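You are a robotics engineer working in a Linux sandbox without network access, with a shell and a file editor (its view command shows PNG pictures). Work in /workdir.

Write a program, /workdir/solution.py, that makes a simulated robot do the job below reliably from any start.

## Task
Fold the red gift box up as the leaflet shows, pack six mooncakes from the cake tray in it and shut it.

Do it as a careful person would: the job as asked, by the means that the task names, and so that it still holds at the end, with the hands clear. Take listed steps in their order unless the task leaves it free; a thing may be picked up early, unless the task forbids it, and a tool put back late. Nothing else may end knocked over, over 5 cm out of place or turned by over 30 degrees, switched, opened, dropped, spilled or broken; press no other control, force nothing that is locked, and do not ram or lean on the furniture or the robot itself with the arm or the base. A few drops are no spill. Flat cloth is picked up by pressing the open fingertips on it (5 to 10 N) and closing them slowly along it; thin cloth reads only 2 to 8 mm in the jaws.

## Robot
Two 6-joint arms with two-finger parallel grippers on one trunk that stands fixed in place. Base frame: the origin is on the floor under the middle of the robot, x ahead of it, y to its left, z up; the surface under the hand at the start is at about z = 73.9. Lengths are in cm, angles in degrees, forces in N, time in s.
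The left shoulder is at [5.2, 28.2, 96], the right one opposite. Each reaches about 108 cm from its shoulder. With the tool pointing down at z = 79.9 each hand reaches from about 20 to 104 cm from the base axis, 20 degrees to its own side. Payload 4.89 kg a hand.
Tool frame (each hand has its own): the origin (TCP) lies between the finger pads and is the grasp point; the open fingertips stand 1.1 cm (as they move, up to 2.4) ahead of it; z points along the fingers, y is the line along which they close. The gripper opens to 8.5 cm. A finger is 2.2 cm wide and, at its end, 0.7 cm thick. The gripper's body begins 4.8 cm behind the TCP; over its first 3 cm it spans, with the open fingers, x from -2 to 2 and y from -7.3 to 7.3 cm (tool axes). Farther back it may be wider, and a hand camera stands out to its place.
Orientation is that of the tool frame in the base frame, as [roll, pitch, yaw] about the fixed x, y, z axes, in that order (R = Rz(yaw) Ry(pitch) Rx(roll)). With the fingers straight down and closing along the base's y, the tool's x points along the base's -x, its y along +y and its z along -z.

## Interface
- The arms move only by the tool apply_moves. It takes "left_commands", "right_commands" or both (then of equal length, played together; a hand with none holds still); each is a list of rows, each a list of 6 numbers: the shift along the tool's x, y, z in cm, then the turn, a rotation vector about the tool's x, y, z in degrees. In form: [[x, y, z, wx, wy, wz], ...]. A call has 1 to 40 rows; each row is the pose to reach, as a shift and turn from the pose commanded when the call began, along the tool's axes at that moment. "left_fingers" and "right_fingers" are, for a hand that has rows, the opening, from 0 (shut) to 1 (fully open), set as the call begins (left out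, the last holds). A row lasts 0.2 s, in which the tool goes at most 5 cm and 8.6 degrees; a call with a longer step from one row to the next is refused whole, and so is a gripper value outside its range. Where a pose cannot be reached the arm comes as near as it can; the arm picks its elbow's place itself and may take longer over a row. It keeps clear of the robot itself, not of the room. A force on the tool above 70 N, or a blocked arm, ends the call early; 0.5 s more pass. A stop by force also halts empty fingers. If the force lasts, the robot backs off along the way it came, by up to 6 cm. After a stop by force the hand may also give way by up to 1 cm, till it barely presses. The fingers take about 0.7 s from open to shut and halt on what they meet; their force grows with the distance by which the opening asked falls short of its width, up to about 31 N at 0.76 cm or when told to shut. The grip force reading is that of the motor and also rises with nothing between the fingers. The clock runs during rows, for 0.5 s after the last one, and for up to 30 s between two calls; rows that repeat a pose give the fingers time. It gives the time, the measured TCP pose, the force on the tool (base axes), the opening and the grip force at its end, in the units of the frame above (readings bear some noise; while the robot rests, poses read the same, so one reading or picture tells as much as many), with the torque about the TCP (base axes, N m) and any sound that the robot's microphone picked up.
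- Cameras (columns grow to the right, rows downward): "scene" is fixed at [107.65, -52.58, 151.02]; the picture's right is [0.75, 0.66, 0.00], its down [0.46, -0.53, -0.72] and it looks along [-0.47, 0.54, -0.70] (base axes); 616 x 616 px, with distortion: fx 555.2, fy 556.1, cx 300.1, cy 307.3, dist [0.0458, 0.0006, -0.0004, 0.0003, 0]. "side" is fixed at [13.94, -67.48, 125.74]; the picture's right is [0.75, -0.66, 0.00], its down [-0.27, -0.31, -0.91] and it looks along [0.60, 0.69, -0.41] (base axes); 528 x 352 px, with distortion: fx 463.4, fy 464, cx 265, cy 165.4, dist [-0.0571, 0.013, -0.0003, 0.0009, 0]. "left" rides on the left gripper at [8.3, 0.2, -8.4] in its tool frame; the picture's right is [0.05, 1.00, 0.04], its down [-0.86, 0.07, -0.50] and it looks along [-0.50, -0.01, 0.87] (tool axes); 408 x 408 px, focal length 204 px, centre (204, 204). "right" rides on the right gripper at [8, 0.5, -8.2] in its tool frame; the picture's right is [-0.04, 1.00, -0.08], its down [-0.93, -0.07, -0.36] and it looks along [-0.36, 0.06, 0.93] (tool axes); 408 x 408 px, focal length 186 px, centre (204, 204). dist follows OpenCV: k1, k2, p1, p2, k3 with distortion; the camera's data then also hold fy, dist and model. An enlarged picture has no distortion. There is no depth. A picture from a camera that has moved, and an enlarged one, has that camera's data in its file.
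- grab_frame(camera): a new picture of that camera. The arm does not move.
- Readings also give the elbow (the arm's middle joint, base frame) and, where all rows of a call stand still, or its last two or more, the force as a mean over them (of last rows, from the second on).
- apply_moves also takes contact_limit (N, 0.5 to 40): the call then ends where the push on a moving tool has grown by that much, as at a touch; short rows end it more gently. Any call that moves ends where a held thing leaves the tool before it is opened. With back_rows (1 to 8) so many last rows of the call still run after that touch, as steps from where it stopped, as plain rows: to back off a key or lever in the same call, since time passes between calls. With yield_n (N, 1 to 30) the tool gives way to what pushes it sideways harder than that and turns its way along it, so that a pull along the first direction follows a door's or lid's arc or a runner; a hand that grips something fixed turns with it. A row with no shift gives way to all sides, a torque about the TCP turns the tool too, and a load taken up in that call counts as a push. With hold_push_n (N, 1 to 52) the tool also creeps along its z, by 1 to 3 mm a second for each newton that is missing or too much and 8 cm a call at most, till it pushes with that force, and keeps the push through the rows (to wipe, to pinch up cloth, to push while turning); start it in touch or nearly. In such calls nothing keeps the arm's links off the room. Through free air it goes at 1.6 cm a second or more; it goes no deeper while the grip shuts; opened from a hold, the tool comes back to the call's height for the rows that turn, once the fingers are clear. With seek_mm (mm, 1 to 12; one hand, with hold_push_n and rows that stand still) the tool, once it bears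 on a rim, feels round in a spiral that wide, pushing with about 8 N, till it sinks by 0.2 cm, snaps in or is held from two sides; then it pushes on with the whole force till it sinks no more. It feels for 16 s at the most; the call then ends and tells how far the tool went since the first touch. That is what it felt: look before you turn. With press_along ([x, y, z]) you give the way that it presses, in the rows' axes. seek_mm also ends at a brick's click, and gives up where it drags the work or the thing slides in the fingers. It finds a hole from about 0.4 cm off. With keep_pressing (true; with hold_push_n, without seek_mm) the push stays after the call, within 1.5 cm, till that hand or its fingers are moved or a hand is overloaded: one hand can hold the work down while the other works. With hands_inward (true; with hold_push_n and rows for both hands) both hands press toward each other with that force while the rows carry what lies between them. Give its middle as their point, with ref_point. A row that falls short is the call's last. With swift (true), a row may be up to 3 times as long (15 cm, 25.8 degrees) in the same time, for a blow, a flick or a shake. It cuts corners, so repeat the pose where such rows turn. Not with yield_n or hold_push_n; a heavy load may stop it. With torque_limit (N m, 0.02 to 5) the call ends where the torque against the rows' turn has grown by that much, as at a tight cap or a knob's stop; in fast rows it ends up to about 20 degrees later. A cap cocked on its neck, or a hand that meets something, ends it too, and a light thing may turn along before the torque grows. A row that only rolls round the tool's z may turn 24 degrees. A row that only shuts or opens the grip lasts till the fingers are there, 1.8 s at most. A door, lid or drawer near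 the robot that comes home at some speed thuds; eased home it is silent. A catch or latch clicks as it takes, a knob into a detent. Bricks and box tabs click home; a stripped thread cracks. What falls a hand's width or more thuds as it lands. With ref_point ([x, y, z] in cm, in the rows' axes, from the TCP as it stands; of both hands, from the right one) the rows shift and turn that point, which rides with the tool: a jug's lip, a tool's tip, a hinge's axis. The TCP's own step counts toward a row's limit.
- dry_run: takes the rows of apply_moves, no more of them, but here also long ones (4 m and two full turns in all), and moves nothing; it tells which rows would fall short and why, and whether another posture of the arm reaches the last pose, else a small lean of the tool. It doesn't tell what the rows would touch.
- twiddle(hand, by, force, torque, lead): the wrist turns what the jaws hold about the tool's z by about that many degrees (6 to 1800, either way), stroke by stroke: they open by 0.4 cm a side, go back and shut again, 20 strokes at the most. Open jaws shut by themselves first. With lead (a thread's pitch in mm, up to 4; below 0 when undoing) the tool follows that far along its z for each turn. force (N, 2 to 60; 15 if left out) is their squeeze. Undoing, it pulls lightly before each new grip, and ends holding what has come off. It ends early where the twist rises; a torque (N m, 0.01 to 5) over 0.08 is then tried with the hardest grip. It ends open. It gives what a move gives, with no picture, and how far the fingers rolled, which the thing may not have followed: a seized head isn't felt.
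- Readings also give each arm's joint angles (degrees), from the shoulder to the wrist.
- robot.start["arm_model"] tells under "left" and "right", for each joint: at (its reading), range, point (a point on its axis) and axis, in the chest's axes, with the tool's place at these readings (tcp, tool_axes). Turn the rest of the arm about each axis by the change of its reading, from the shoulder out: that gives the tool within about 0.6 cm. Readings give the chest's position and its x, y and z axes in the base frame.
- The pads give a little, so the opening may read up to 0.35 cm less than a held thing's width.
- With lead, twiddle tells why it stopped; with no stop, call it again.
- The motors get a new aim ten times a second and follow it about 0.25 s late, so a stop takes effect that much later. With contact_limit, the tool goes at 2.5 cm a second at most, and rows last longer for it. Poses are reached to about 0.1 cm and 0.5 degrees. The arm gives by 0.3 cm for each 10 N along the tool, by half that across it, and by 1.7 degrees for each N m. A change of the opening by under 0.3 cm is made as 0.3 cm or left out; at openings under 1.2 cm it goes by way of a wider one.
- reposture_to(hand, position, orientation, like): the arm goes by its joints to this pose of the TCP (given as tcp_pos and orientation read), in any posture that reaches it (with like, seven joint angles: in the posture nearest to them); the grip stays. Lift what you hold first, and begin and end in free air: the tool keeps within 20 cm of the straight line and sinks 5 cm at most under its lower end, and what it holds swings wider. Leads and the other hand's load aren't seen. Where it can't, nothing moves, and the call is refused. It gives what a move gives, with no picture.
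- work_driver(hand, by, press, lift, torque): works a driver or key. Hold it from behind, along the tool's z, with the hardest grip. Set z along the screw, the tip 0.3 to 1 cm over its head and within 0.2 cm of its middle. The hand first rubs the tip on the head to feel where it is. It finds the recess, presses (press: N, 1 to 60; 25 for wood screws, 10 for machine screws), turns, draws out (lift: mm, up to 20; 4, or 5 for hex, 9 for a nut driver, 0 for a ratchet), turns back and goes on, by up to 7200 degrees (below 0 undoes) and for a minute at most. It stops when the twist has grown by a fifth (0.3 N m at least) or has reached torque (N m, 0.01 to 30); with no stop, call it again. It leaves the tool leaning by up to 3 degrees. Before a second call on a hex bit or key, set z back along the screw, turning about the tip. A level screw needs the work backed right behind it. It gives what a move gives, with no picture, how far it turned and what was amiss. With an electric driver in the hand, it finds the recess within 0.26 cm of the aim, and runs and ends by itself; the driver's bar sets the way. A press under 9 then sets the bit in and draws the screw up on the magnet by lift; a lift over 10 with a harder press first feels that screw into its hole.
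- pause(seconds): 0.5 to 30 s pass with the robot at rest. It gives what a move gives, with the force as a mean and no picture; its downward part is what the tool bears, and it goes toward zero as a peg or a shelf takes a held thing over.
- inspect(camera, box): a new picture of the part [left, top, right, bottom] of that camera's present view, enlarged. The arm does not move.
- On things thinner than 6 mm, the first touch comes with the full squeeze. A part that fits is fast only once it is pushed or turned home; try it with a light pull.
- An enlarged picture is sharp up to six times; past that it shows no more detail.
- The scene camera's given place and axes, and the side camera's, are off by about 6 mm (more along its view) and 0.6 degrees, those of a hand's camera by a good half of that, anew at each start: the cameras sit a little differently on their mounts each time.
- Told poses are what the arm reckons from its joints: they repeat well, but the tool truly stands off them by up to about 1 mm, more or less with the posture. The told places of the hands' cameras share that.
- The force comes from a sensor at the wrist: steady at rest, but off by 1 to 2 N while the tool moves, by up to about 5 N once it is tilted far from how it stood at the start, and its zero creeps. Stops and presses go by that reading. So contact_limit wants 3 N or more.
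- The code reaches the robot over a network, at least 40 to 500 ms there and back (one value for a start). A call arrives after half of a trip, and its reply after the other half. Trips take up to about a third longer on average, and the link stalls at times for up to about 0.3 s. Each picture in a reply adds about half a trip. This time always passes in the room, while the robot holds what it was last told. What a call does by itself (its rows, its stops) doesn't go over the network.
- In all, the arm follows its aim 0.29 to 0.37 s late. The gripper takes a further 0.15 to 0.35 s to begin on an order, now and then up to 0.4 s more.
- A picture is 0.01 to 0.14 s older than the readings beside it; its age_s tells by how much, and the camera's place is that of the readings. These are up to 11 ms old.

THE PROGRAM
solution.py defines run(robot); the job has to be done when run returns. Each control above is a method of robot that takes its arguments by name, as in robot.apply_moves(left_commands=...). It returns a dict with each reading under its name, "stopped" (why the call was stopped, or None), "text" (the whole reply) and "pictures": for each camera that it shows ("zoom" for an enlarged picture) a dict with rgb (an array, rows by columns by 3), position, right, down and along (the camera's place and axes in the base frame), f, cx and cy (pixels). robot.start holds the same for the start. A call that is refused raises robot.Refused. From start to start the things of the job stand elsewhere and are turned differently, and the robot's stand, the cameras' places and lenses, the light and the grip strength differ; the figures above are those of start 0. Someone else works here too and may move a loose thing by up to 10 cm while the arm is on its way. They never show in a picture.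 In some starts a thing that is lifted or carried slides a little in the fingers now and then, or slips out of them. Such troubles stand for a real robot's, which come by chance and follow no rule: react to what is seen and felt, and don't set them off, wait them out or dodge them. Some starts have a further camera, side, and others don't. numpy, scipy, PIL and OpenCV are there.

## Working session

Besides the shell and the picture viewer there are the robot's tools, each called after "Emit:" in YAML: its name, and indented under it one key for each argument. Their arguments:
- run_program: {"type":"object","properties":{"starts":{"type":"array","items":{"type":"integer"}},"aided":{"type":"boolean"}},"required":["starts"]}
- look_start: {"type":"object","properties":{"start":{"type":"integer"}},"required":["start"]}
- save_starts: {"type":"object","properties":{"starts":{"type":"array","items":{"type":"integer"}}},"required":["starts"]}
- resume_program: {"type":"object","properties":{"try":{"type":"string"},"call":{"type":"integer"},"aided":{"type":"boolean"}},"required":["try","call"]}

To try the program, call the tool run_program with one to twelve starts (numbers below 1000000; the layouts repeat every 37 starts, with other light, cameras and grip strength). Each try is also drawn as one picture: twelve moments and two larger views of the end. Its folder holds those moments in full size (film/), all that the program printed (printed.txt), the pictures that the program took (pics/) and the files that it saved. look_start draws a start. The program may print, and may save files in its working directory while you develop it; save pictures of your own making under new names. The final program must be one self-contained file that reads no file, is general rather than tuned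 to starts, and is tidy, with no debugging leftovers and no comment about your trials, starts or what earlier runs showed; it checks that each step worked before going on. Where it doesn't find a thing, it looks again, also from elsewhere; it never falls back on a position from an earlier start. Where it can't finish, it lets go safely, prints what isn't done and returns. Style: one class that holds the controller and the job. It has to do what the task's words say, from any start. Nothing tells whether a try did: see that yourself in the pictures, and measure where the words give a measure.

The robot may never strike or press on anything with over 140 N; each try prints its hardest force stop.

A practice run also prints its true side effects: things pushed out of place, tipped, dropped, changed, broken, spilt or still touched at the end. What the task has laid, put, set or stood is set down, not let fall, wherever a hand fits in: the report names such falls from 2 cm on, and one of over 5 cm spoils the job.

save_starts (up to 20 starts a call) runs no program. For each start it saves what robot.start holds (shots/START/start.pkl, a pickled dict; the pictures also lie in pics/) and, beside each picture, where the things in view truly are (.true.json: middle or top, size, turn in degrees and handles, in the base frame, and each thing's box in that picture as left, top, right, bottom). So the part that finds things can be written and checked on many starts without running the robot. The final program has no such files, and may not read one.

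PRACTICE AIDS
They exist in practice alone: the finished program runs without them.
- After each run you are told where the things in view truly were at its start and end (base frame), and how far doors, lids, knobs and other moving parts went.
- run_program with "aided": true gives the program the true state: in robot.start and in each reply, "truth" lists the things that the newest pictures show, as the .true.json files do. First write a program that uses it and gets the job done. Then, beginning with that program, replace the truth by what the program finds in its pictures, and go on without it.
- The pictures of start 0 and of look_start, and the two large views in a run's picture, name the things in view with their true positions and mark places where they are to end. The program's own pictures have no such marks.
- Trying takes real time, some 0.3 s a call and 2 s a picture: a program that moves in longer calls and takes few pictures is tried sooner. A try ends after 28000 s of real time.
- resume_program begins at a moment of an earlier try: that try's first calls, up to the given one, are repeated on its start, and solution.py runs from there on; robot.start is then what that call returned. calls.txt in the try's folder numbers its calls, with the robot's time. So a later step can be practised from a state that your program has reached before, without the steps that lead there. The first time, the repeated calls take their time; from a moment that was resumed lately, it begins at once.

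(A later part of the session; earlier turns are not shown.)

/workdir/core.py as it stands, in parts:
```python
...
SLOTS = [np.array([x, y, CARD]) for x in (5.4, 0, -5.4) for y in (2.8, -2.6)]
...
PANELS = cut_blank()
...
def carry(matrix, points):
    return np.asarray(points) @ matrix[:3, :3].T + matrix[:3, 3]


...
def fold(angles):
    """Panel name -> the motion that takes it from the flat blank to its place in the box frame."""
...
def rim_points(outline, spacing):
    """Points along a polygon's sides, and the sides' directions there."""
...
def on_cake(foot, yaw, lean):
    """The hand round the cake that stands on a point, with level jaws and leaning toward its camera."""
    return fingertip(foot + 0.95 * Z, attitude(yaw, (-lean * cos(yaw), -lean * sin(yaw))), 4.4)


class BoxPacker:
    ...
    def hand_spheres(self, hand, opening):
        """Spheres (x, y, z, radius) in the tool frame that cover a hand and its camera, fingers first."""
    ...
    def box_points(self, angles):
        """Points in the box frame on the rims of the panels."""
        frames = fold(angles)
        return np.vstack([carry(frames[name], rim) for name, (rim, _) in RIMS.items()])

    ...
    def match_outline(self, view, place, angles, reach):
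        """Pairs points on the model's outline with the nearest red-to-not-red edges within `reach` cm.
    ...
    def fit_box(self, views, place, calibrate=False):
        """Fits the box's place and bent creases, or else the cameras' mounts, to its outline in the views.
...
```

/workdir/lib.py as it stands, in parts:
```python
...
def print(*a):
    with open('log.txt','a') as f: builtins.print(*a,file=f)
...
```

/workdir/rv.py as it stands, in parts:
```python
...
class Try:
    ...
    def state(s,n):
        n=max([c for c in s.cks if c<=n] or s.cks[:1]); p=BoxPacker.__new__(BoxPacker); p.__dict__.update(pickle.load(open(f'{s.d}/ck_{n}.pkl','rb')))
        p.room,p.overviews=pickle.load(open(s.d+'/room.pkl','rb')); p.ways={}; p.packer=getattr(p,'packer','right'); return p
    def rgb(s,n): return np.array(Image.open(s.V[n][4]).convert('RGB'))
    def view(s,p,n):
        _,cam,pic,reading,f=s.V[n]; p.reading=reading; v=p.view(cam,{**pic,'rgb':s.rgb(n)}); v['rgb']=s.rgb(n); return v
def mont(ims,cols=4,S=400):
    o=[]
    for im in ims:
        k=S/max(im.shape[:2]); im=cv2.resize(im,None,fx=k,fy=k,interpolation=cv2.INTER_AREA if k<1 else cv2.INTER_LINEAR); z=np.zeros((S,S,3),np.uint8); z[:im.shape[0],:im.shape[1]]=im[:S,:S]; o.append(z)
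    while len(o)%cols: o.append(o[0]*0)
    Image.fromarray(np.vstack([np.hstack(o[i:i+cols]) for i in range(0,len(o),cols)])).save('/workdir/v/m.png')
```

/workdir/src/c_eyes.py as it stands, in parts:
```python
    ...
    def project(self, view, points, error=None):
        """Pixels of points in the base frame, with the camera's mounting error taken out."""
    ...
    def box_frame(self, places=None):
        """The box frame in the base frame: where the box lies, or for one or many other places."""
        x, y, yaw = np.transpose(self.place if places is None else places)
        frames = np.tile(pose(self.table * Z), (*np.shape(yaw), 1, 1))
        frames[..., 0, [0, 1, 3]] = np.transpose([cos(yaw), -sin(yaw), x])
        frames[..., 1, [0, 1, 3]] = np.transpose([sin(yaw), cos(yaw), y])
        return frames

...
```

```bash
cd /workdir && sed -n '/call 110/,/call 2[0-9][0-9]/p' runs/050_start26/log.txt | cut -c1-170; awk '$2>=110 && $2<=205' runs/050_start26/moves.txt | grep -E "hook|raise|hold" | cut -c1-150
```

```text
== choose call 110 t 198.0
   front wall [('r', [90.0, -0.0, -0.0]), ('l', [0.0, -0.0, 15.0])] [0.33]
   look 114 [67.01 18.11 11.95]  90/98 64/65 157/157 ns=83 fs=82
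   look 125 [67.09 18.12 11.77]  97/103 61/65 157/157 fw=1 ns=83 fs=81
   TROUBLE 125 RuntimeError: the front wall did not stay folded
   look 130 [67.09 18.11 11.77]  96/103 50/51 156/157 fw=1 ns=83 fs=81
== choose call 130 t 234.3
   front wall [('r', [90.0, -0.0, -0.0]), ('l', [0.0, -0.0, 15.0])] [0.31]
   look 134 [67.09 18.1  11.76]  97/106 61/62 156/157 fw=1 ns=83 fs=81
   look 145 [67.13 18.11 11.58]  85/96 59/62 154/155 fw=1 ns=83 fs=81
   TROUBLE 145 RuntimeError: the front wall did not stay folded
   look 150 [67.13 18.11 11.57]  87/95 50/51 154/155 fw=1 ns=83 fs=81
   spot 160 5
chart 74.59 [ 1.    0.09 51.7 ] [ 74.57 -14.33] {'scene': array([-0.62,  0.4 ,  1.01, -0.29,  0.03,  0.07]), 'right': array([-0.15,  0.48, -0.51,  0.22, -0.04, -0.04]), '
== choose call 160 t 285.9
   front wall [('r', [90.0, -0.0, -0.0]), ('l', [0.0, -0.0, 15.0])] [0.26]
   look 164 [67.15 18.11 11.6 ]  101/108 63/65 153/154 fw=1 ns=83 fs=82
   look 175 [67.17 18.13 11.4 ]  92/97 63/64 156/159 fw=1 ns=83 fs=81
   TROUBLE 175 RuntimeError: the front wall did not stay folded
   look 180 [67.16 18.13 11.41]  91/98 51/52 154/156 fw=1 ns=83 fs=81
== choose call 180 t 324.9
   front wall [('r', [90.0, -0.0, -0.0]), ('l', [0.0, -0.0, 15.0])] [0.27]
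   look 184 [67.16 18.13 11.39]  98/103 61/63 153/156 fw=1 ns=83 fs=81
   look 195 [67.25 18.22 11.35]  69/94 44/53 156/157 fw=40 ns=83 fs=82
== choose call 195 t 355.2
   slide [67.25 18.22 11.35] -> [67.25 18.22  1.35] left 2.8 False
   look 199 [67.28 18.23 11.42]  65/74 55/69 187/194 fw=40 ns=83 fs=82
   look 208 [67.38 18.22  1.34]  54/74 62/70 201/204 fw=40 ns=83 fs=81
   inner wall [('r', [0.0, -0.0, -35.0]), ('l', [-90.0, -0.0, 20.0])] [1.7]
   look 212 [67.35 18.23  1.44]  74/79 147/151 169/189 fw=40 ns=83 fs=82
   STOP 218 stopped in row 4 (right hand): the held thing left the tool; the commanded pose is now the measured one
   STOP 223 stopped in row 4 (right hand): the held thing left the tool; the commanded pose is now the measured one
    229 heard: click, click
   look 236 [67.37 18.28  1.3 ]  58/62 142/142 234/241 fw=88 wt=94 iw=90 ns=90 fs=89
== choose call 236 t 424.6
 m 116 hold l[-0.1 2.1 0.1] F[-6. 1. 23.] w0.0/17.8 r[ -0.1 -19.6 1. ] F[ 0. -0. 0.] w0.0/20.6
 m 117 hook_edge l[-0. 2.1 0.1] F[-5. 1. 22.] w0.0/17.6 r[ 0. -19.6 0.8] F[-5. -1. 19.] w0.0/21.0
 m 118 hook_edge l[-0. 2.1 0.1] F[-6. 1. 23.] w0.0/17.3 r[ -0. -18.6 1.2] F[ 0. -0. -0.] w0.0/20.9
 m 119 hook_edge l[-0. 2. 0.1] F[-6. 1. 23.] w0.0/17.4 r[ -0.1 -18.3 0.7] F[ 0. -0. 0.] w0.0/20.7
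 m 120 hook_edge l[0. 2. 0.1] F[-5. 0. 23.] w0.0/17.5 r[ -0.1 -13.6 9.8] F[ 0. -0. -0.] w0.0/21.2
 m 121 raise_front l[0. 2. 0.1] F[-5. 1. 23.] w0.0/17.2 r[ -0. -19.4 6. ] F[0. 0. 0.] w0.0/20.8
 m 136 hold l[0. 2.1 0.1] F[-6. 2. 23.] w0.0/21.2 r[ -0.1 -19.6 1.1] F[-0. -0. 0.] w0.0/20.8
 m 137 hook_edge l[0. 2.1 0.1] F[-5. 1. 22.] w0.0/21.4 r[ -0. -19.6 0.8] F[-4. -1. 19.] w0.0/15.8
 m 138 hook_edge l[0. 2.1 0.1] F[-6. 1. 23.] w0.0/20.9 r[ -0.1 -18.6 1.3] F[ 0. -0. -0.] w0.0/20.8
 m 139 hook_edge l[0.1 2.1 0.1] F[-5. 1. 23.] w0.0/20.7 r[ -0.1 -18.3 0.8] F[-0. -1. -0.] w0.0/20.8
 m 140 hook_edge l[0.1 2.1 0.1] F[-5. 1. 23.] w0.0/20.6 r[ -0.1 -13.5 9.8] F[ 0. -1. -0.] w0.0/20.7
 m 141 raise_front l[0.1 2.1 0.1] F[-4. 1. 23.] w0.0/21.2 r[ 0. -19.4 6.1] F[0. 0. 0.] w0.0/21.5
 m 166 hold l[0. 2. 0.1] F[-6. 1. 22.] w0.0/20.5 r[ -0. -19.6 1.1] F[ 0. -0. 0.] w0.0/20.7
 m 167 hook_edge l[0. 2. 0.1] F[-5. 1. 22.] w0.0/21.1 r[ -0. -19.6 0.8] F[-4. -1. 19.] w0.0/15.8
 m 168 hook_edge l[0.1 2. 0.1] F[-5. 1. 23.] w0.0/21.1 r[ -0. -18.6 1.2] F[-0. -1. -0.] w0.0/21.1
 m 169 hook_edge l[0.1 2. 0.1] F[-5. 1. 23.] w0.0/21.2 r[ -0.1 -18.3 0.8] F[-0. -0. -0.] w0.0/21.2
 m 170 hook_edge l[0.1 2. 0.1] F[-4. 1. 22.] w0.0/20.9 r[ -0. -13.5 9.9] F[ 0. -0. -1.] w0.0/20.6
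 m 171 raise_front l[0.1 2. 0.1] F[-4. 1. 22.] w0.0/21.2 r[ -0. -19.4 6.1] F[-1. 0. 0.] w0.0/21.3
 m 186 hold l[0. 2. 0.1] F[-6. 2. 22.] w0.0/20.9 r[ -0.1 -19.5 1.1] F[-0. -0. 0.] w0.0/20.8
 m 187 hook_edge l[0. 2. 0.1] F[-5. 1. 22.] w0.0/20.9 r[ -0.1 -19.5 -0.1] F[-0. 0. 1.] w0.0/20.5
 m 188 hook_edge l[0.1 2. 0.1] F[-4. 2. 22.] w0.0/20.9 r[ -0. -19. 0.2] F[ -0. -10. -0.] w0.0/16.3
 m 189 hook_edge l[0.1 2. 0.1] F[-4. 3. 22.] w0.0/21.2 r[ -0. -19. -0.1] F[-2. -8. 2.] w0.0/16.1
 m 190 hook_edge l[0.1 2. 0.2] F[-4. 2. 22.] w0.0/20.8 r[ 0. -13.5 8.9] F[ 0. -2. 0.] w0.0/15.9
 m 191 raise_front l[0.1 2. 0.2] F[-3. 2. 22.] w0.0/21.0 r[ -0. -19.3 6. ] F[-0. 0. 0.] w0.0/21.0
 m 201 hold l[-9.5 0. 3.1] F[ 0. 1. -0.] w0.2/19.6 r[-25.5 -25.5 15.7] F[ 0. -0. -0.] w0.0/21.3
```

```bash
cd /workdir && grep -n -B14 -A14 "met something" runs/050_start27/log.txt | cut -c1-170; awk '$2>=258 && $2<=268' runs/050_start27/moves.txt | cut -c1-150; sed -n '258,268p' runs/050_start27/calls.txt | cut -c1-200; grep -B2 -A3 "LOOK FAILED" runs/050_start29/log.txt | cut -c1-150; grep -c "LOOK FAILED" runs/050*/log.txt
```

```text
59-== choose call 227 t 398.1
60-   back wall [('l', [0.0, -0.0, 25.0]), ('r', [0.0, -13.0, -0.0])] [0.44]
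61-   look 231 [74.81 16.33 19.36]  215/253 204/219 192/218 f=88
62-   look 243 [74.82 16.3  19.35]  126/136 208/224 225/245 bw=29 f=49
63-== choose call 243 t 428.0
64-   slide [74.82 16.3  19.35] -> [73.32 16.3   9.35] left 2.8 False
65-   look 247 [74.88 16.22 19.61]  48/134 61/85 253/272 bw=29 f=50
66-   look 256 [73.52 16.45 10.04]  105/150 64/85 195/278 bw=29 f=50
67-   lid [('l', [-90.0, -0.0, 35.0]), ('r', [90.0, -0.0, -35.0])] [0.22]
68-   spot 261 6
69-   size [4.16 2.28]
70-   spot 263 2
71-   spot 265 2
72-   STOP 266 stopped in row 2 (right hand): the force on the tool changed by as much as was asked; the commanded pose now lies on the row's lin
73:   TROUBLE 266 RuntimeError: the fingers met something beside a cake
74-   look 271 [73.36 16.36  9.65]  121/142 15/18 228/260 bw=28 f=53
75-== choose call 271 t 467.8
76-   lid [('l', [-90.0, -0.0, 35.0]), ('r', [90.0, -0.0, -35.0])] [0.3]
77-   spot 276 8
78-   size [4.15 2.31]
79-   spot 278 2
80-   spot 280 2
81-   grip 4.28 1.4 lean 20
82-   look 305 [73.39 16.33  9.75]  112/140 41/45 175/223 bw=28 f=55
83-== choose call 305 t 523.1
84-   lid [('l', [-90.0, -0.0, 35.0]), ('r', [90.0, -0.0, -35.0])] [0.26]
85-   spot 307 2
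86-   spot 309 2
87-   grip 4.28 1.3 lean 20
 m 259 travel l[-14.4 33. 15.6] F[ 0. 0. -1.] w2.8/0.0 r[ 3.7 -18.2 17.6] F[ 1. 0. -1.] w8.52/0.1
 m 262 travel l[-14.5 33. 15.5] F[ 0. -0. -0.] w2.8/0.1 r[ 20.2 -18.3 9.8] F[ 1. 0. -1.] w5.4/0.1
 m 264 pick_cake l[-14.5 33. 15.5] F[ 0. -0. -0.] w2.8/0.1 r[ 20.3 -18.2 4.1] F[ 1. 0. -1.] w5.4/0.1
 m 266 pick_cake l[-14.5 33. 15.5] F[ 1. 0. -0.] w2.8/0.1 r[ 20.3 -18.1 2.1] F[ 1. -0. 2.] w5.44/0.8
 m 267 let_go l[-14.5 33. 15.5] F[ 0. 0. -0.] w4.08/0.0 r[ 20.3 -18.1 2.1] F[ 1. -0. -1.] w6.72/0.2
 m 268 withdraw l[-14.5 33. 15.5] F[ 0. 0. -0.] w4.08/0.0 r[ 20.2 -18.1 8.7] F[ 1. -0. -2.] w6.72/0.1
258 450.9 s grab_frame
259 454.5 s apply_moves
260 454.7 s grab_frame
261 454.9 s inspect
262 458.7 s apply_moves
263 458.9 s grab_frame
264 462.2 s apply_moves
265 462.4 s grab_frame
266 464.6 s apply_moves
267 466.4 s apply_moves
268 467.8 s apply_moves
== choose call 138 t 239.5
   slide [ 66.32  35.47 -42.89] -> [ 67.82  32.47 -32.89] left 2.8 False
   LOOK FAILED 142 [ 66.32  35.47 -42.89]  24/55 22/110 79/119 fw=39 ns=82 fs=79
   LOOK FAILED 142 [ 66.32  35.47 -42.89]  24/55 22/110 79/119 fw=39 ns=82 fs=79
   look 146 [ 66.34  35.55 -42.53]  142/172 199/208 28/39 fw=38 ns=82 fs=82
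   look 156 [ 68.13  32.13 -32.95]  28/60 202/222 74/115 fw=40 ns=79 fs=81
   inner wall [('r', [0.0, -0.0, -35.0]), ('l', [-90.0, -0.0, 20.0])] [1.57]
   LOOK FAILED 160 [ 68.13  32.13 -32.95]  47/82 130/151 70/172 fw=40 ns=79 fs=81
   LOOK FAILED 160 [ 68.13  32.13 -32.95]  48/83 131/153 70/172 fw=40 ns=79 fs=81
   look 164 [ 68.    32.43 -32.56]  159/172 150/159 35/44 fw=38 ns=82 fs=82
   STOP 173 stopped in row 3 (right hand): the held thing left the tool; the commanded pose is now the measured one
    181 heard: click, click
--
== choose call 188 t 327.9
   slide [ 68.04  32.58 -32.64] -> [66.54 35.58 27.36] left 2.8 False
   LOOK FAILED 192 [ 68.04  32.58 -32.64]  64/122 62/106 50/91 
   LOOK FAILED 192 [ 68.04  32.58 -32.64]  64/122 62/106 50/91 
   look 196 [ 68.09  32.53 -32.17]  169/178 164/181 42/51 
   look 206 [66.72 35.65 27.31]  93/117 114/125 49/85 
   far wing [('l', [0.0, -0.0, -0.0]), ('r', [-15.0, -34.0, -34.0])] [0.36]
runs/050_start20/log.txt:0
runs/050_start21/log.txt:0
runs/050_start22/log.txt:0
runs/050_start23/log.txt:0
runs/050_start24/log.txt:0
runs/050_start25/log.txt:0
runs/050_start26/log.txt:0
runs/050_start27/log.txt:0
runs/050_start28/log.txt:0
runs/050_start29/log.txt:6
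runs/050_start30/log.txt:0
runs/050_start31/log.txt:0
```

```bash
cd /workdir && sed -n 1,150p src/c_eyes.py; cat > t10.py <<'E'
from rv import *
ims=[]
T=Try('050_start27'); ims+=[T.rgb(265),T.rgb(280)]
T=Try('050_start29')
for n0,ns in((138,(140,141,142)),(188,(190,191,192))):
    p=T.state(n0)
    for n in ns:
        v=T.view(p,n); im=v['rgb'].copy(); im[v['open']<.5]//=2
        for q in p.project(v,carry(p.box_frame(),p.box_points(p.angles))):
            if np.all(np.abs(q)<2000): cv2.circle(im,tuple(np.round(q).astype(int)),1,(0,255,255),-1)
        ims.append(im)
mont(ims,4,400)
E
python t10.py
```

```text
    # ---------------------------------------------------------------- pictures

    @staticmethod
    def camera_pose(picture):
        return pose(picture["position"], np.transpose([picture["right"], picture["down"], picture["along"]]))

    def view(self, camera, picture):
        """A picture's redness, its tones (warmth, hue, brightness), its camera and the part of it that the robot leaves open."""
        red, green, blue = cv2.split(cv2.GaussianBlur(np.asarray(picture["rgb"], np.float32) + 4, (0, 0), 0.8))
        view = {"camera": camera, "red": (red - green) / (red + green),
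                "tones": [np.log(red / blue), 2 * np.log(red / green), 0.7 * np.log(red + green)],
                "pose": self.camera_pose(picture), "dist": picture.get("dist"),
                "mount": self.measured(camera)[:3, :3] if camera in HANDS else np.eye(3),
                "focal": np.array([picture["f"], picture.get("fy") or picture["f"]]),
                "centre": np.array([picture["cx"], picture["cy"]]) - 0.5, "open": np.ones(red.shape, np.uint8)}
        ring = np.arange(0, 360, 30)[:, None]
        for hand in HANDS:
            centres, radii, _ = self.posture(hand, self.measured(hand), self.width(hand))
            for centre, radius in zip(centres[0], radii + (0.5 if camera == hand else 0.9)):
                ray = centre - view["pose"][:3, 3]
                if ray @ view["pose"][:3, 2] > radius + 1:
                    a = unit(np.cross(ray, view["pose"][:3, 0]))
                    disc = centre + radius * (cos(ring) * a + sin(ring) * unit(np.cross(ray, a)))
                    shade(view["open"], self.project(view, disc), 0)
        return view

    def project(self, view, points, error=None):
        """Pixels of points in the base frame, with the camera's mounting error taken out."""
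        error = self.mount_error[view["camera"]] if error is None else error
        axes = turn(view["mount"] @ error[3:]) @ view["pose"][:3, :3]
        seen = (points - view["pose"][:3, 3] - view["mount"] @ error[:3]) @ axes
        flat = seen[..., :2] / np.maximum(seen[..., 2:], 0.3)
        if view["dist"] is not None:
            k1, k2, p1, p2, k3 = view["dist"]
            x, y = flat[..., :1], flat[..., 1:]
            r2 = np.minimum(x * x + y * y, 1.5)
            skew = np.concatenate([2 * p1 * x * y + p2 * (r2 + 2 * x * x), 2 * p2 * x * y + p1 * (r2 + 2 * y * y)], -1)
            flat = flat * (1 + k1 * r2 + k2 * r2 ** 2 + k3 * r2 ** 3) + skew
        return flat * view["focal"] + view["centre"]

    def snap(self, camera, middle=None, radius=32):
        """A new view; of a fixed camera, enlarged round a point if one is given."""
        if middle is None or camera in HANDS:
            return self.view(camera, self.robot.grab_frame(camera=camera)["pictures"][camera])
        whole = self.overviews[camera]
        size = np.array(whole["red"].shape[::-1])
        half = min(whole["focal"][0] * radius / np.linalg.norm(middle - whole["pose"][:3, 3]), size.min() / 2)
        centre = np.clip(self.project(whole, middle), half, size - half)
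        box = [int(value) for value in (*(centre - half), *(centre + half))]
        return self.view(camera, self.robot.inspect(camera=camera, box=box)["pictures"]["zoom"])

    def level_grid(self, middle, radius, cell, height):
        """A square of points on a level plane; rows go with x and columns with y."""
        steps = np.arange(-radius, radius + cell / 2, cell)
        x, y = np.meshgrid(middle[0] + steps, middle[1] + steps, indexing="ij")
        return np.stack([x, y, np.full_like(x, self.table + height)], -1)

    def lay_out(self, view, image, grid):
        """The values of one of a view's images at a grid's points, and which of those it sees."""
        pixels = self.project(view, grid)
        return sample(image, pixels, 0), sample(view["open"], pixels, 0) > 0.99

    # ---------------------------------------------------------------- seeing the box

    def box_frame(self, places=None):
        """The box frame in the base frame: where the box lies, or for one or many other places."""
        x, y, yaw = np.transpose(self.place if places is None else places)
        frames = np.tile(pose(self.table * Z), (*np.shape(yaw), 1, 1))
        frames[..., 0, [0, 1, 3]] = np.transpose([cos(yaw), -sin(yaw), x])
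        frames[..., 1, [0, 1, 3]] = np.transpose([sin(yaw), cos(yaw), y])
        return frames

    def silhouette(self, view, place, angles):
        mask = np.zeros_like(view["open"])
        box, frames = self.box_frame(place), fold(angles)
        for name, panel in PANELS.items():
            shade(mask, self.project(view, carry(box @ frames[name], panel[3])))
        return mask

    def search_box(self, views):
        """The place on the table where the box's shape stands out most as redder than what lies round it."""
        middle, reach = (np.array([72.0, 10.0, 0.0]), 50) if self.place is None else (self.place, 18)
        yaws = middle[2] + np.arange(-90, 91, 5)
        wide, narrow = (self.level_grid(middle, radius, 1, 0) for radius in (reach + 40, 40))
        scores = np.zeros((len(yaws), 2 * reach + 1, 2 * reach + 1))
        for view in views:
            red, seen = self.lay_out(view, view["red"], wide)
            votes = [np.float32(np.clip((red - level) / 0.03, -1, 1) * seen) for level in np.arange(0.16, 0.45, 0.04)]
            for score, yaw in zip(scores, yaws):
                mask = self.silhouette(view, [*middle[:2], yaw], self.angles)
                shape = np.float32(sample(mask, self.project(view, narrow), 0))
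                ring = ndimage.maximum_filter(shape, 7) - shape
                pattern = shape - ring * shape.sum() / (ring.sum() + 1)
                score += np.max([cv2.matchTemplate(vote, pattern, cv2.TM_CCORR) for vote in votes], 0)
        best, row, column = np.unravel_index(np.argmax(scores), scores.shape)
        return np.array([middle[0] + row - reach, middle[1] + column - reach, yaws[best]])

    def match_outline(self, view, place, angles, reach):
        """Pairs points on the model's outline with the nearest red-to-not-red edges within `reach` cm.

        Gives the points' panels, the points in the flat blank, the edges' pixels and outward
        normals, the cm that a pixel spans, and the number of outline points that are in sight.
        """
        box, frames = self.box_frame(place), fold(angles)
        owner, flat, points, ways = [], [], [], []
        for index, (name, (rim, along)) in enumerate(RIMS.items()):
            frame = box @ frames[name]
            face = rim + Z * CARD / 2 * np.sign(frame[:3, 2] @ (view["pose"][:3, 3] - carry(frame, rim[0])))
            owner += [index] * len(rim)
            flat.append(face), points.append(carry(frame, face)), ways.append(along @ frame[:3, :3].T)
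        owner, flat, points, ways = np.array(owner), np.vstack(flat), np.vstack(points), np.vstack(ways)
        pixels = self.project(view, points)
        normals = unit(self.project(view, points + 0.1 * ways) - pixels) @ np.array([[0, 1], [-1, 0]])
        scale = (points - view["pose"][:3, 3]) @ view["pose"][:3, 2] / view["focal"][0]
        mask = self.silhouette(view, place, angles)
        ahead, behind = (sample(mask, pixels + sign * np.array([2.5, 4, 6])[:, None, None] * normals).mean(0) for sign in (1, -1))
        normals[ahead > behind] *= -1
        keep = (np.minimum(ahead, behind) < 0.05) & (np.maximum(ahead, behind) > 0.6) & (scale * view["focal"][0] > 4)
        keep &= sample(view["open"], pixels, 0) > 0.99
        owner, flat, pixels, normals, scale = owner[keep], flat[keep], pixels[keep], normals[keep], scale[keep]
        if keep.sum() < 5:
            return owner[:0], flat[:0], pixels[:0], normals[:0], scale[:0], 0
        steps = np.arange(-40, 40.1, 0.5)
        line = pixels[:, None] + steps[:, None] * normals[:, None]
        red = np.where(sample(view["open"], line, 0) > 0.99, sample(view["red"], line), np.nan)
        drop = -ndimage.gaussian_filter1d(red, 2, axis=1, order=1, truncate=3)
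        inside, beyond = np.roll(red, 6, 1), np.roll(red, -6, 1)
        table, card = self.card_red[view["camera"]]
        level = (table + card) / 2
        good = (inside > level) & (beyond < level + 0.2 * (card - table)) & (drop > 0.04 * (card - table))
        offset = np.abs(steps) / np.maximum(reach / scale, 2.5)[:, None]
        merit = np.where(good & (offset < 1), drop * (1 - 0.3 * offset ** 2), 0)
        best, rows = np.clip(merit.argmax(1), 1, len(steps) - 2), np.arange(len(merit))
        before, peak, after = (drop[rows, best + k] for k in (-1, 0, 1))
        found = (merit.max(1) > 0) & (2 * peak > before + after)
        shift = steps[best] + 0.25 * np.clip((after - before) / np.where(found, 2 * peak - before - after, 1), -2, 2)
        edges = pixels + shift[:, None] * normals
        in_sight = found | (sample(view["tones"][0], pixels - 2 * normals) > self.warm_level[view["camera"]])
        return owner[found], flat[found], edges[found], normals[found], scale[found], in_sight.sum()

    def learn_colours(self, views, place):
        """Notes how the card, the table round it and the grey things look to each camera."""
        for camera in {view["camera"] for view in views}:
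            card, table, rest = [], [], []
            for view in (view for view in views if view["camera"] == camera):
                mask, colours = self.silhouette(view, place, self.angles), np.dstack([view["red"], view["tones"][0]])
                ring = cv2.dilate(mask, np.ones((49, 49))) - cv2.dilate(mask, np.ones((19, 19)))
                for pixels, region in ((card, cv2.erode(mask, np.ones((9, 9)))), (table, ring), (rest, 1 - mask)):
                    pixels.append(colours[(region & view["open"]) > 0])
            card, table, rest = np.vstack(card), np.vstack(table), np.vstack(rest)[:, 1]
```

View /workdir/v/m.png

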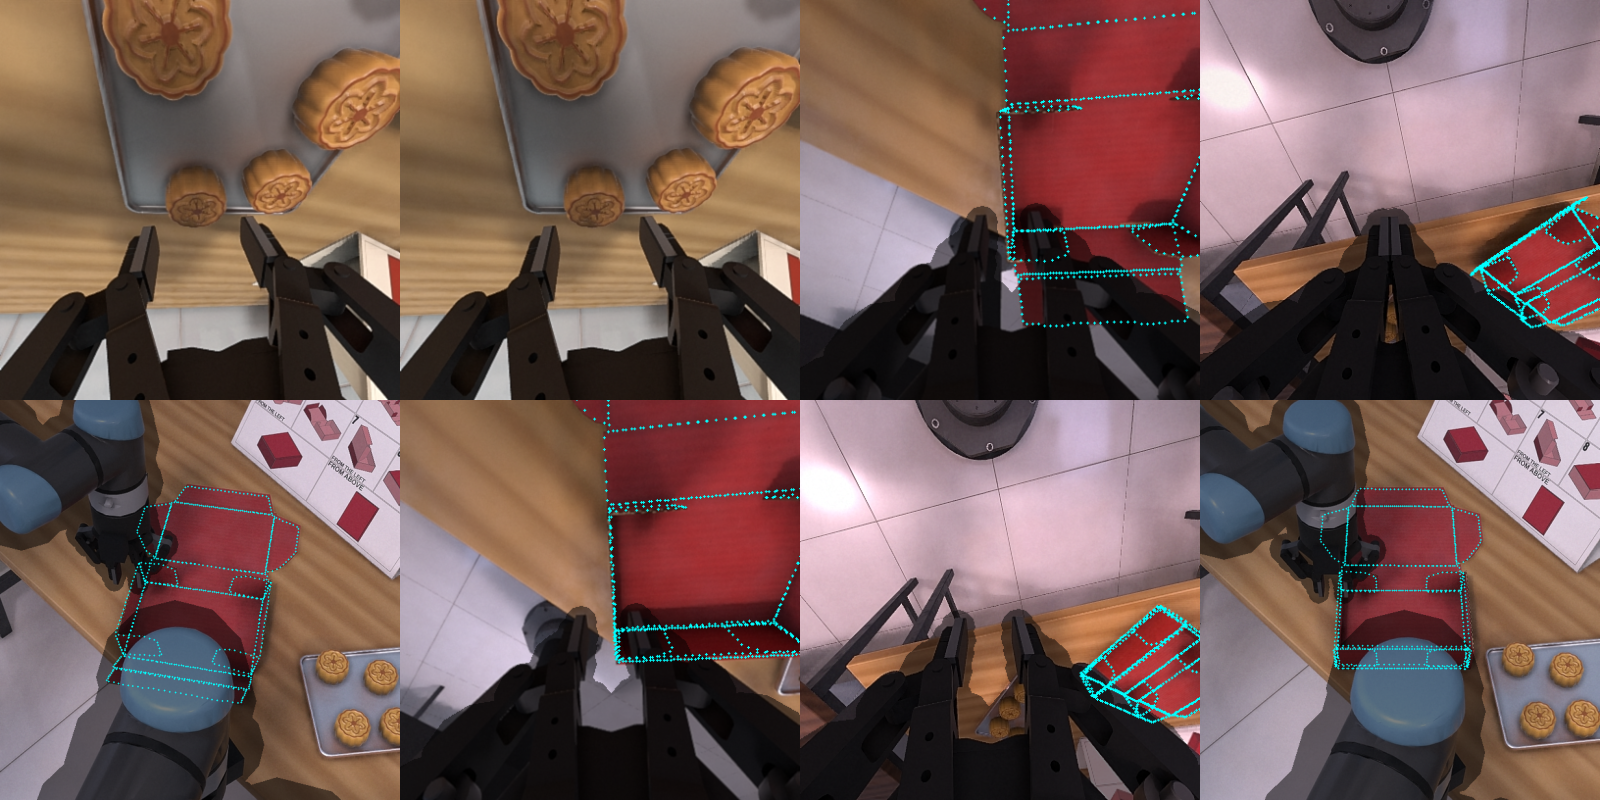

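```bash
cd /workdir && awk '$2>=295 && $2<=380' runs/050_start27/moves.txt | grep lay_cake | sed 's/l\[.*r\[/r[/' | cut -c1-150; cat > t11.py <<'E'
from rv import *
T=Try('050_start27'); p=T.state(305)
B=np.vstack([carry(fold(p.angles)[n],rim_points(PANELS[n][3],.2)[0]) for n in PANELS])
for op in (4.4,5.3):
  sp=p.hand_spheres('right',op)
  for yaw in (45,30,60,-45):
    print(op,yaw,[[round(float(np.min(cdist(carry(on_cake(s,yaw,l),sp[:,:3]),B).min(1)-sp[:,3])),1) for l in (0,12,20)] for s in SLOTS])
T=Try('050_start29'); ims=[]
for n0,ns in((138,(140,141,142)),(188,(190,191,192))):
    p=T.state(n0); V=[T.view(p,n) for n in ns]; pl,an,_,c=p.fit_box(V,p.place); print(pl,c.tolist(),p.card_red,p.mount_error)
    for v in V:
        o,fl,e,nr,sc,k=p.match_outline(v,p.place,p.angles,1.)
        im=cv2.resize(v['rgb'],None,fx=2,fy=2)
        for q in p.project(v,carry(p.box_frame(),p.box_points(p.angles))):
            if np.all(np.abs(q)<2000): cv2.circle(im,tuple(np.round(2*q+.5).astype(int)),1,(0,255,255),-1)
        for q in e: cv2.circle(im,tuple(np.round(2*q+.5).astype(int)),2,(0,255,0),-1)
        F=fold(p.angles); N=list(PANELS); pts=np.array([carry(p.box_frame()@F[N[i]],f) for i,f in zip(o,fl)]); mis=np.sum((p.project(v,pts)-e)*nr,1)*sc
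        print(v['camera'],k,len(o),{N[i]:(int((o==i).sum()),round(float(np.median(mis[o==i])),2)) for i in set(o)})
E
python t11.py
```

```text
 m 299 lay_cake r[5.5 2.9 2.2] F[ 1. 0. -1.] w4.28/1.4
 m 300 lay_cake r[5.6 2.9 1. ] F[ 1. 1. -1.] w4.28/1.3
 m 301 lay_cake r[5.6 2.9 1. ] F[ 1. 1. -1.] w5.12/0.1
 m 322 lay_cake r[ 5.5 -2.6 2.1] F[ 0. 1. -2.] w4.28/0.9
 m 323 lay_cake r[ 5.5 -2.5 1.7] F[ 0. 1. -2.] w4.28/1.6
 m 324 lay_cake r[ 5.5 -2.6 1.8] F[ 1. 1. -1.] w5.16/0.0
 m 347 lay_cake r[0.1 2.9 2.1] F[ 1. 0. -2.] w4.28/1.6
 m 348 lay_cake r[-0. 2.9 0.9] F[ 1. 1. -0.] w4.28/1.5
 m 349 lay_cake r[-0. 2.9 0.9] F[ 1. 1. -1.] w5.16/0.0
 m 374 lay_cake r[-0. -2.6 2.1] F[ 2. 1. -1.] w4.24/1.5
 m 375 lay_cake r[-0. -2.6 1. ] F[1. 1. 1.] w4.28/1.0
 m 376 lay_cake r[-0. -2.6 0.9] F[1. 1. 0.] w5.12/0.1
4.4 45 [[0.5, 1.1, 1.3], [0.4, -0.4, -0.7], [1.6, 1.5, 1.5], [0.4, -0.4, -0.7], [0.4, -0.3, -0.6], [0.4, -0.4, -0.7]]
4.4 30 [[0.4, 0.7, 1.0], [0.1, -0.4, -0.6], [1.9, 1.4, 1.1], [0.1, -0.4, -0.6], [0.1, 0.0, -0.4], [0.1, -0.4, -0.6]]
4.4 60 [[0.2, 0.4, 0.5], [0.2, -0.1, -0.5], [1.7, 2.2, 1.5], [0.8, -0.1, -0.5], [0.2, -0.3, -0.5], [0.2, -0.3, -0.5]]
4.4 -45 [[0.4, -0.4, -0.8], [0.4, 1.0, 1.4], [1.6, 1.7, 0.7], [0.4, 1.0, 1.4], [0.5, -0.3, -0.6], [0.4, -0.3, -0.6]]
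5.3 45 [[0.2, 0.9, 1.1], [0.1, -0.6, -0.9], [1.5, 1.3, 1.4], [0.1, -0.6, -0.7], [0.2, -0.5, -0.8], [0.1, -0.6, -0.8]]
5.3 30 [[-0.0, 0.4, 0.6], [-0.1, -0.7, -0.7], [1.5, 1.3, 1.0], [-0.1, -0.7, -0.7], [-0.1, -0.2, -0.7], [-0.1, -0.7, -0.8]]
5.3 60 [[-0.0, 0.3, 0.3], [-0.0, -0.3, -0.8], [1.5, 1.8, 1.5], [0.6, -0.3, -0.8], [-0.0, -0.6, -0.8], [-0.0, -0.6, -0.8]]
5.3 -45 [[0.2, -0.5, -0.7], [0.1, 0.8, 1.2], [1.5, 1.5, 0.7], [0.1, 0.8, 1.2], [0.2, -0.5, -0.8], [0.1, -0.5, -0.8]]
[ 66.74  35.77 -43.12] [[24, 55], [22, 110], [79, 119]] {'side': (np.float32(0.14170292), np.float32(0.42918465)), 'scene': (np.float32(0.046343006), np.float32(0.41881552)), 'left': (np.float32(0.15815422), np.float32(0.485061)), 'right': (np.float32(0.19710875), np.float32(0.488426))} {'scene': array([-0.2 , -0.05, -0.11,  0.07,  0.09,  0.12]), 'right': array([-0.06,  0.17,  0.18,  0.49,  0.19, -0.25]), 'left': array([-0.1 , -0.16, -0.29, -0.05, -0.05, -0.34]), 'side': array([0., 0., 0., 0., 0., 0.])}
left 61 58 {'front wall': (3, 0.03), 'wall top': (2, 0.14), 'inner wall': (4, 0.24), 'back wall': (7, -0.07), 'lid': (1, -0.24), 'near side': (26, -0.04), 'near wing': (3, -0.15), 'near front ear': (2, 0.03), 'near back ear': (7, 0.5), 'far front ear': (3, 0.0)}
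right 219 217 {'floor': (27, 0.67), 'front wall': (56, 0.65), 'wall top': (50, 0.59), 'inner wall': (39, 0.55), 'lid': (2, -0.08), 'flap': (19, -0.06), 'near side': (5, -0.16), 'near front ear': (5, -0.06), 'far side': (5, 0.21), 'far wing': (3, -0.13), 'far front ear': (6, 0.31)}
scene 111 105 {'back wall': (2, -0.15), 'lid': (1, -0.28), 'flap': (34, -0.35), 'near side': (7, 0.19), 'near wing': (4, -0.23), 'far side': (26, -0.05), 'far wing': (23, -0.29), 'far front ear': (6, -0.23), 'far back ear': (2, -0.04)}
[ 68.25  32.46 -32.95] [[64, 122], [62, 106], [50, 91]] {'side': (np.float32(0.14170292), np.float32(0.42918465)), 'scene': (np.float32(0.046343006), np.float32(0.41881552)), 'left': (np.float32(0.15815422), np.float32(0.485061)), 'right': (np.float32(0.19710875), np.float32(0.488426))} {'scene': array([-0.2 , -0.05, -0.11,  0.07,  0.09,  0.12]), 'right': array([-0.06,  0.17,  0.18,  0.49,  0.19, -0.25]), 'left': array([-0.1 , -0.16, -0.29, -0.05, -0.05, -0.34]), 'side': array([0., 0., 0., 0., 0., 0.])}
left 133 111 {'floor': (17, 0.14), 'front wall': (16, -0.26), 'wall top': (12, -0.15), 'back wall': (7, -0.01), 'lid': (1, -0.21), 'near side': (44, 0.17), 'near wing': (3, -0.19), 'near front ear': (4, 0.23), 'near back ear': (7, -0.2)}
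right 93 92 {'floor': (26, -0.03), 'front wall': (30, 0.09), 'wall top': (1, -0.22), 'inner wall': (1, -0.27), 'lid': (3, -0.03), 'flap': (11, 0.08), 'near side': (9, -0.19), 'near front ear': (6, -0.11), 'far wing': (3, -0.1), 'far front ear': (2, -0.24)}
scene 89 85 {'back wall': (2, -0.24), 'lid': (2, -0.52), 'flap': (26, -0.26), 'near side': (10, 0.32), 'far side': (20, -0.4), 'far wing': (23, -0.35), 'far back ear': (2, -0.17)}
```

```bash
cd /workdir && grep -E "calib|look|LOOK|chart" runs/050_start29/log.txt | cut -c1-110 | head -50; cat > t12.py <<'E'
from rv import *
T=Try('050_start29'); p=T.state(188); V=[T.view(p,n) for n in (190,191,192,194,195,196)]
for dz in (0,-.3,.3):
    p.table+=dz; r=p.fit_box(V,p.place); print(dz,r[0],r[3].tolist()); p.table-=dz
r=p.fit_box(V,p.place,True); print(r[0],r[2],r[3].tolist())
for n in (190,191): print(T.V[n][2].get('age_s'))
E
python t12.py; sed -n '188,192p' runs/050_start29/calls.txt; awk '$2>=186 && $2<=193' runs/050_start29/moves.txt
```

```text
   calib [67.41 44.56 38.06] [[201, 211], [68, 68], [195, 195], [194, 208]]
   calib [67.31 44.72 38.28] [[92, 97], [51, 57], [136, 139], [137, 144], [147, 151], [103, 103], [68, 78]]
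chart 73.38 [ 0.97  0.22 60.14] [82.93 11.02] {'scene': array([-0.2 , -0.05, -0.11,  0.07,  0.09,  0.12]), 'ri
   look 18 [67.3  44.74 38.12]  63/63 127/132 87/130 
   look 30 [67.31 44.73 38.07]  89/91 123/133 87/143 fs=84 ffe=-31 fbe=-30
   look 34 [67.29 44.72 38.04]  70/80 55/62 66/161 fs=84 ffe=-34 fbe=-30
   look 43 [ 65.85  35.87 -41.72]  75/79 99/100 0/12 fs=84 ffe=-31 fbe=-32
   look 47 [ 66.12  35.88 -41.78]  63/83 108/128 97/138 fs=83 ffe=-29 fbe=-31
   look 59 [ 66.31  35.81 -41.53]  75/107 116/131 100/144 ns=85 nfe=-32 nbe=-32 fs=83 ffe=-27 fbe=-31
   look 63 [ 66.07  35.75 -42.05]  76/98 79/91 51/133 ns=83 nfe=-33 nbe=-35 fs=80 ffe=-32 fbe=-31
   look 75 [ 66.06  35.66 -42.48]  84/99 87/95 33/104 ns=83 nfe=91 nbe=-33 fs=81 ffe=-32 fbe=-31
   look 79 [ 66.02  35.64 -42.29]  71/85 107/114 69/146 ns=86 nbe=-33 fs=84 ffe=-29 fbe=-29
   look 91 [ 66.09  35.62 -42.6 ]  68/81 120/137 85/141 ns=85 nbe=-32 fs=85 ffe=92 fbe=-28
   look 95 [ 66.38  35.96 -42.81]  46/66 86/109 83/127 ns=82 nbe=-36 fs=81 fbe=-32
   look 107 [ 66.48  35.85 -42.99]  51/74 88/108 57/95 ns=81 nbe=91 fs=81 fbe=-31
   look 111 [ 66.13  35.57 -42.66]  62/69 91/103 76/130 ns=85 fs=83 fbe=-28
   look 123 [ 66.23  35.41 -42.39]  88/110 79/94 91/124 ns=84 fs=84 fbe=93
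   look 127 [ 66.15  35.47 -42.92]  87/91 60/65 17/46 ns=83 fs=79
   look 138 [ 66.32  35.47 -42.89]  90/96 45/54 18/47 fw=39 ns=82 fs=79
   LOOK FAILED 142 [ 66.32  35.47 -42.89]  24/55 22/110 79/119 fw=39 ns=82 fs=79
   LOOK FAILED 142 [ 66.32  35.47 -42.89]  24/55 22/110 79/119 fw=39 ns=82 fs=79
   look 146 [ 66.34  35.55 -42.53]  142/172 199/208 28/39 fw=38 ns=82 fs=82
   look 156 [ 68.13  32.13 -32.95]  28/60 202/222 74/115 fw=40 ns=79 fs=81
   LOOK FAILED 160 [ 68.13  32.13 -32.95]  47/82 130/151 70/172 fw=40 ns=79 fs=81
   LOOK FAILED 160 [ 68.13  32.13 -32.95]  48/83 131/153 70/172 fw=40 ns=79 fs=81
   look 164 [ 68.    32.43 -32.56]  159/172 150/159 35/44 fw=38 ns=82 fs=82
   look 188 [ 68.04  32.58 -32.64]  49/56 160/167 24/35 fw=88 wt=94 iw=94 ns=91 fs=90
   LOOK FAILED 192 [ 68.04  32.58 -32.64]  64/122 62/106 50/91 
   LOOK FAILED 192 [ 68.04  32.58 -32.64]  64/122 62/106 50/91 
   look 196 [ 68.09  32.53 -32.17]  169/178 164/181 42/51 
   look 206 [66.72 35.65 27.31]  93/117 114/125 49/85 
   look 210 [66.91 35.62 27.57]  58/65 71/75 32/78 
   look 222 [66.87 35.66 27.62]  63/70 60/66 34/75 fwg=92
   look 226 [66.89 35.5  27.37]  113/129 69/123 64/77 
   look 235 [69.9  32.77 58.02]  108/126 81/94 62/90 
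   look 239 [70.18 32.66 57.73]  116/179 44/71 110/122 
   look 251 [70.27 32.73 57.58]  119/186 58/85 100/102 nwg=89
   look 255 [69.95 33.11 58.23]  56/57 89/95 66/91 
   look 267 [70.21 33.09 58.53]  66/73 72/77 59/85 f=82
   look 271 [70.12 32.99 58.08]  214/236 143/147 131/158 f=83
   look 283 [70.2  32.99 58.12]  116/129 125/127 103/135 bw=29 f=49
   look 288 [70.2  32.99 58.14]  109/119 125/127 103/133 bw=29 f=49
   look 293 [70.2  32.98 58.16]  107/118 122/126 104/133 bw=29 f=48
chart 73.38 [ 0.97  0.22 60.07] [82.58 10.07] {'scene': array([-0.2 , -0.05, -0.11,  0.07,  0.09,  0.12]), 'ri
   look 308 [70.29 32.95 58.49]  188/289 156/163 119/149 bw=29 f=48
   look 313 [70.29 32.94 58.47]  186/284 160/166 123/149 bw=29 f=48
chart 73.38 [ 0.97  0.22 60.15] [82.58 10.07] {'scene': array([-0.2 , -0.05, -0.11,  0.07,  0.09,  0.12]), 'ri
   look 328 [70.26 32.95 58.48]  181/266 160/166 120/148 bw=29 f=48
0 [ 68.13  32.51 -32.09] [[85, 130], [70, 102], [10, 89], [173, 179], [164, 192], [46, 54]]
-0.3 [ 68.29  32.6  -32.23] [[67, 132], [39, 99], [16, 88], [106, 179], [81, 187], [45, 51]]
0.3 [ 68.04  32.45 -32.18] [[94, 129], [47, 96], [29, 89], [122, 172], [143, 176], [26, 50]]
[ 68.05  32.28 -32.45] {'scene': array([ 0.11,  0.6 , -0.18, -0.22,  0.36,  0.12]), 'right': array([-0.01, -0.13,  0.16,  0.48,  0.24, -0.07]), 'left': array([-0.11,  0.04, -0.14,  0.38, -0.16,  0.14]), 'side': array([0., 0., 0., 0., 0., 0.])} [[96, 130], [81, 89], [85, 88], [175, 180], [160, 184], [44, 50]]
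0.073
0.07
188 328.6 s inspect
189 333.6 s apply_moves
190 333.7 s grab_frame
191 334.0 s grab_frame
192 334.2 s inspect
 m 189 travel l[-10.2 0.2 8.7] F[-1. 0. -0.] w2.81/0.0 r[ -0.7 -36. 15.6] F[ 0. 0. -0.] w3.04/0.1
 m 193 travel l[-16.3 8.5 23.6] F[-0. -0. -0.] w2.81/0.1 r[ 1. -18.3 23.6] F[-0. -0. -0.] w3.04/0.0
```

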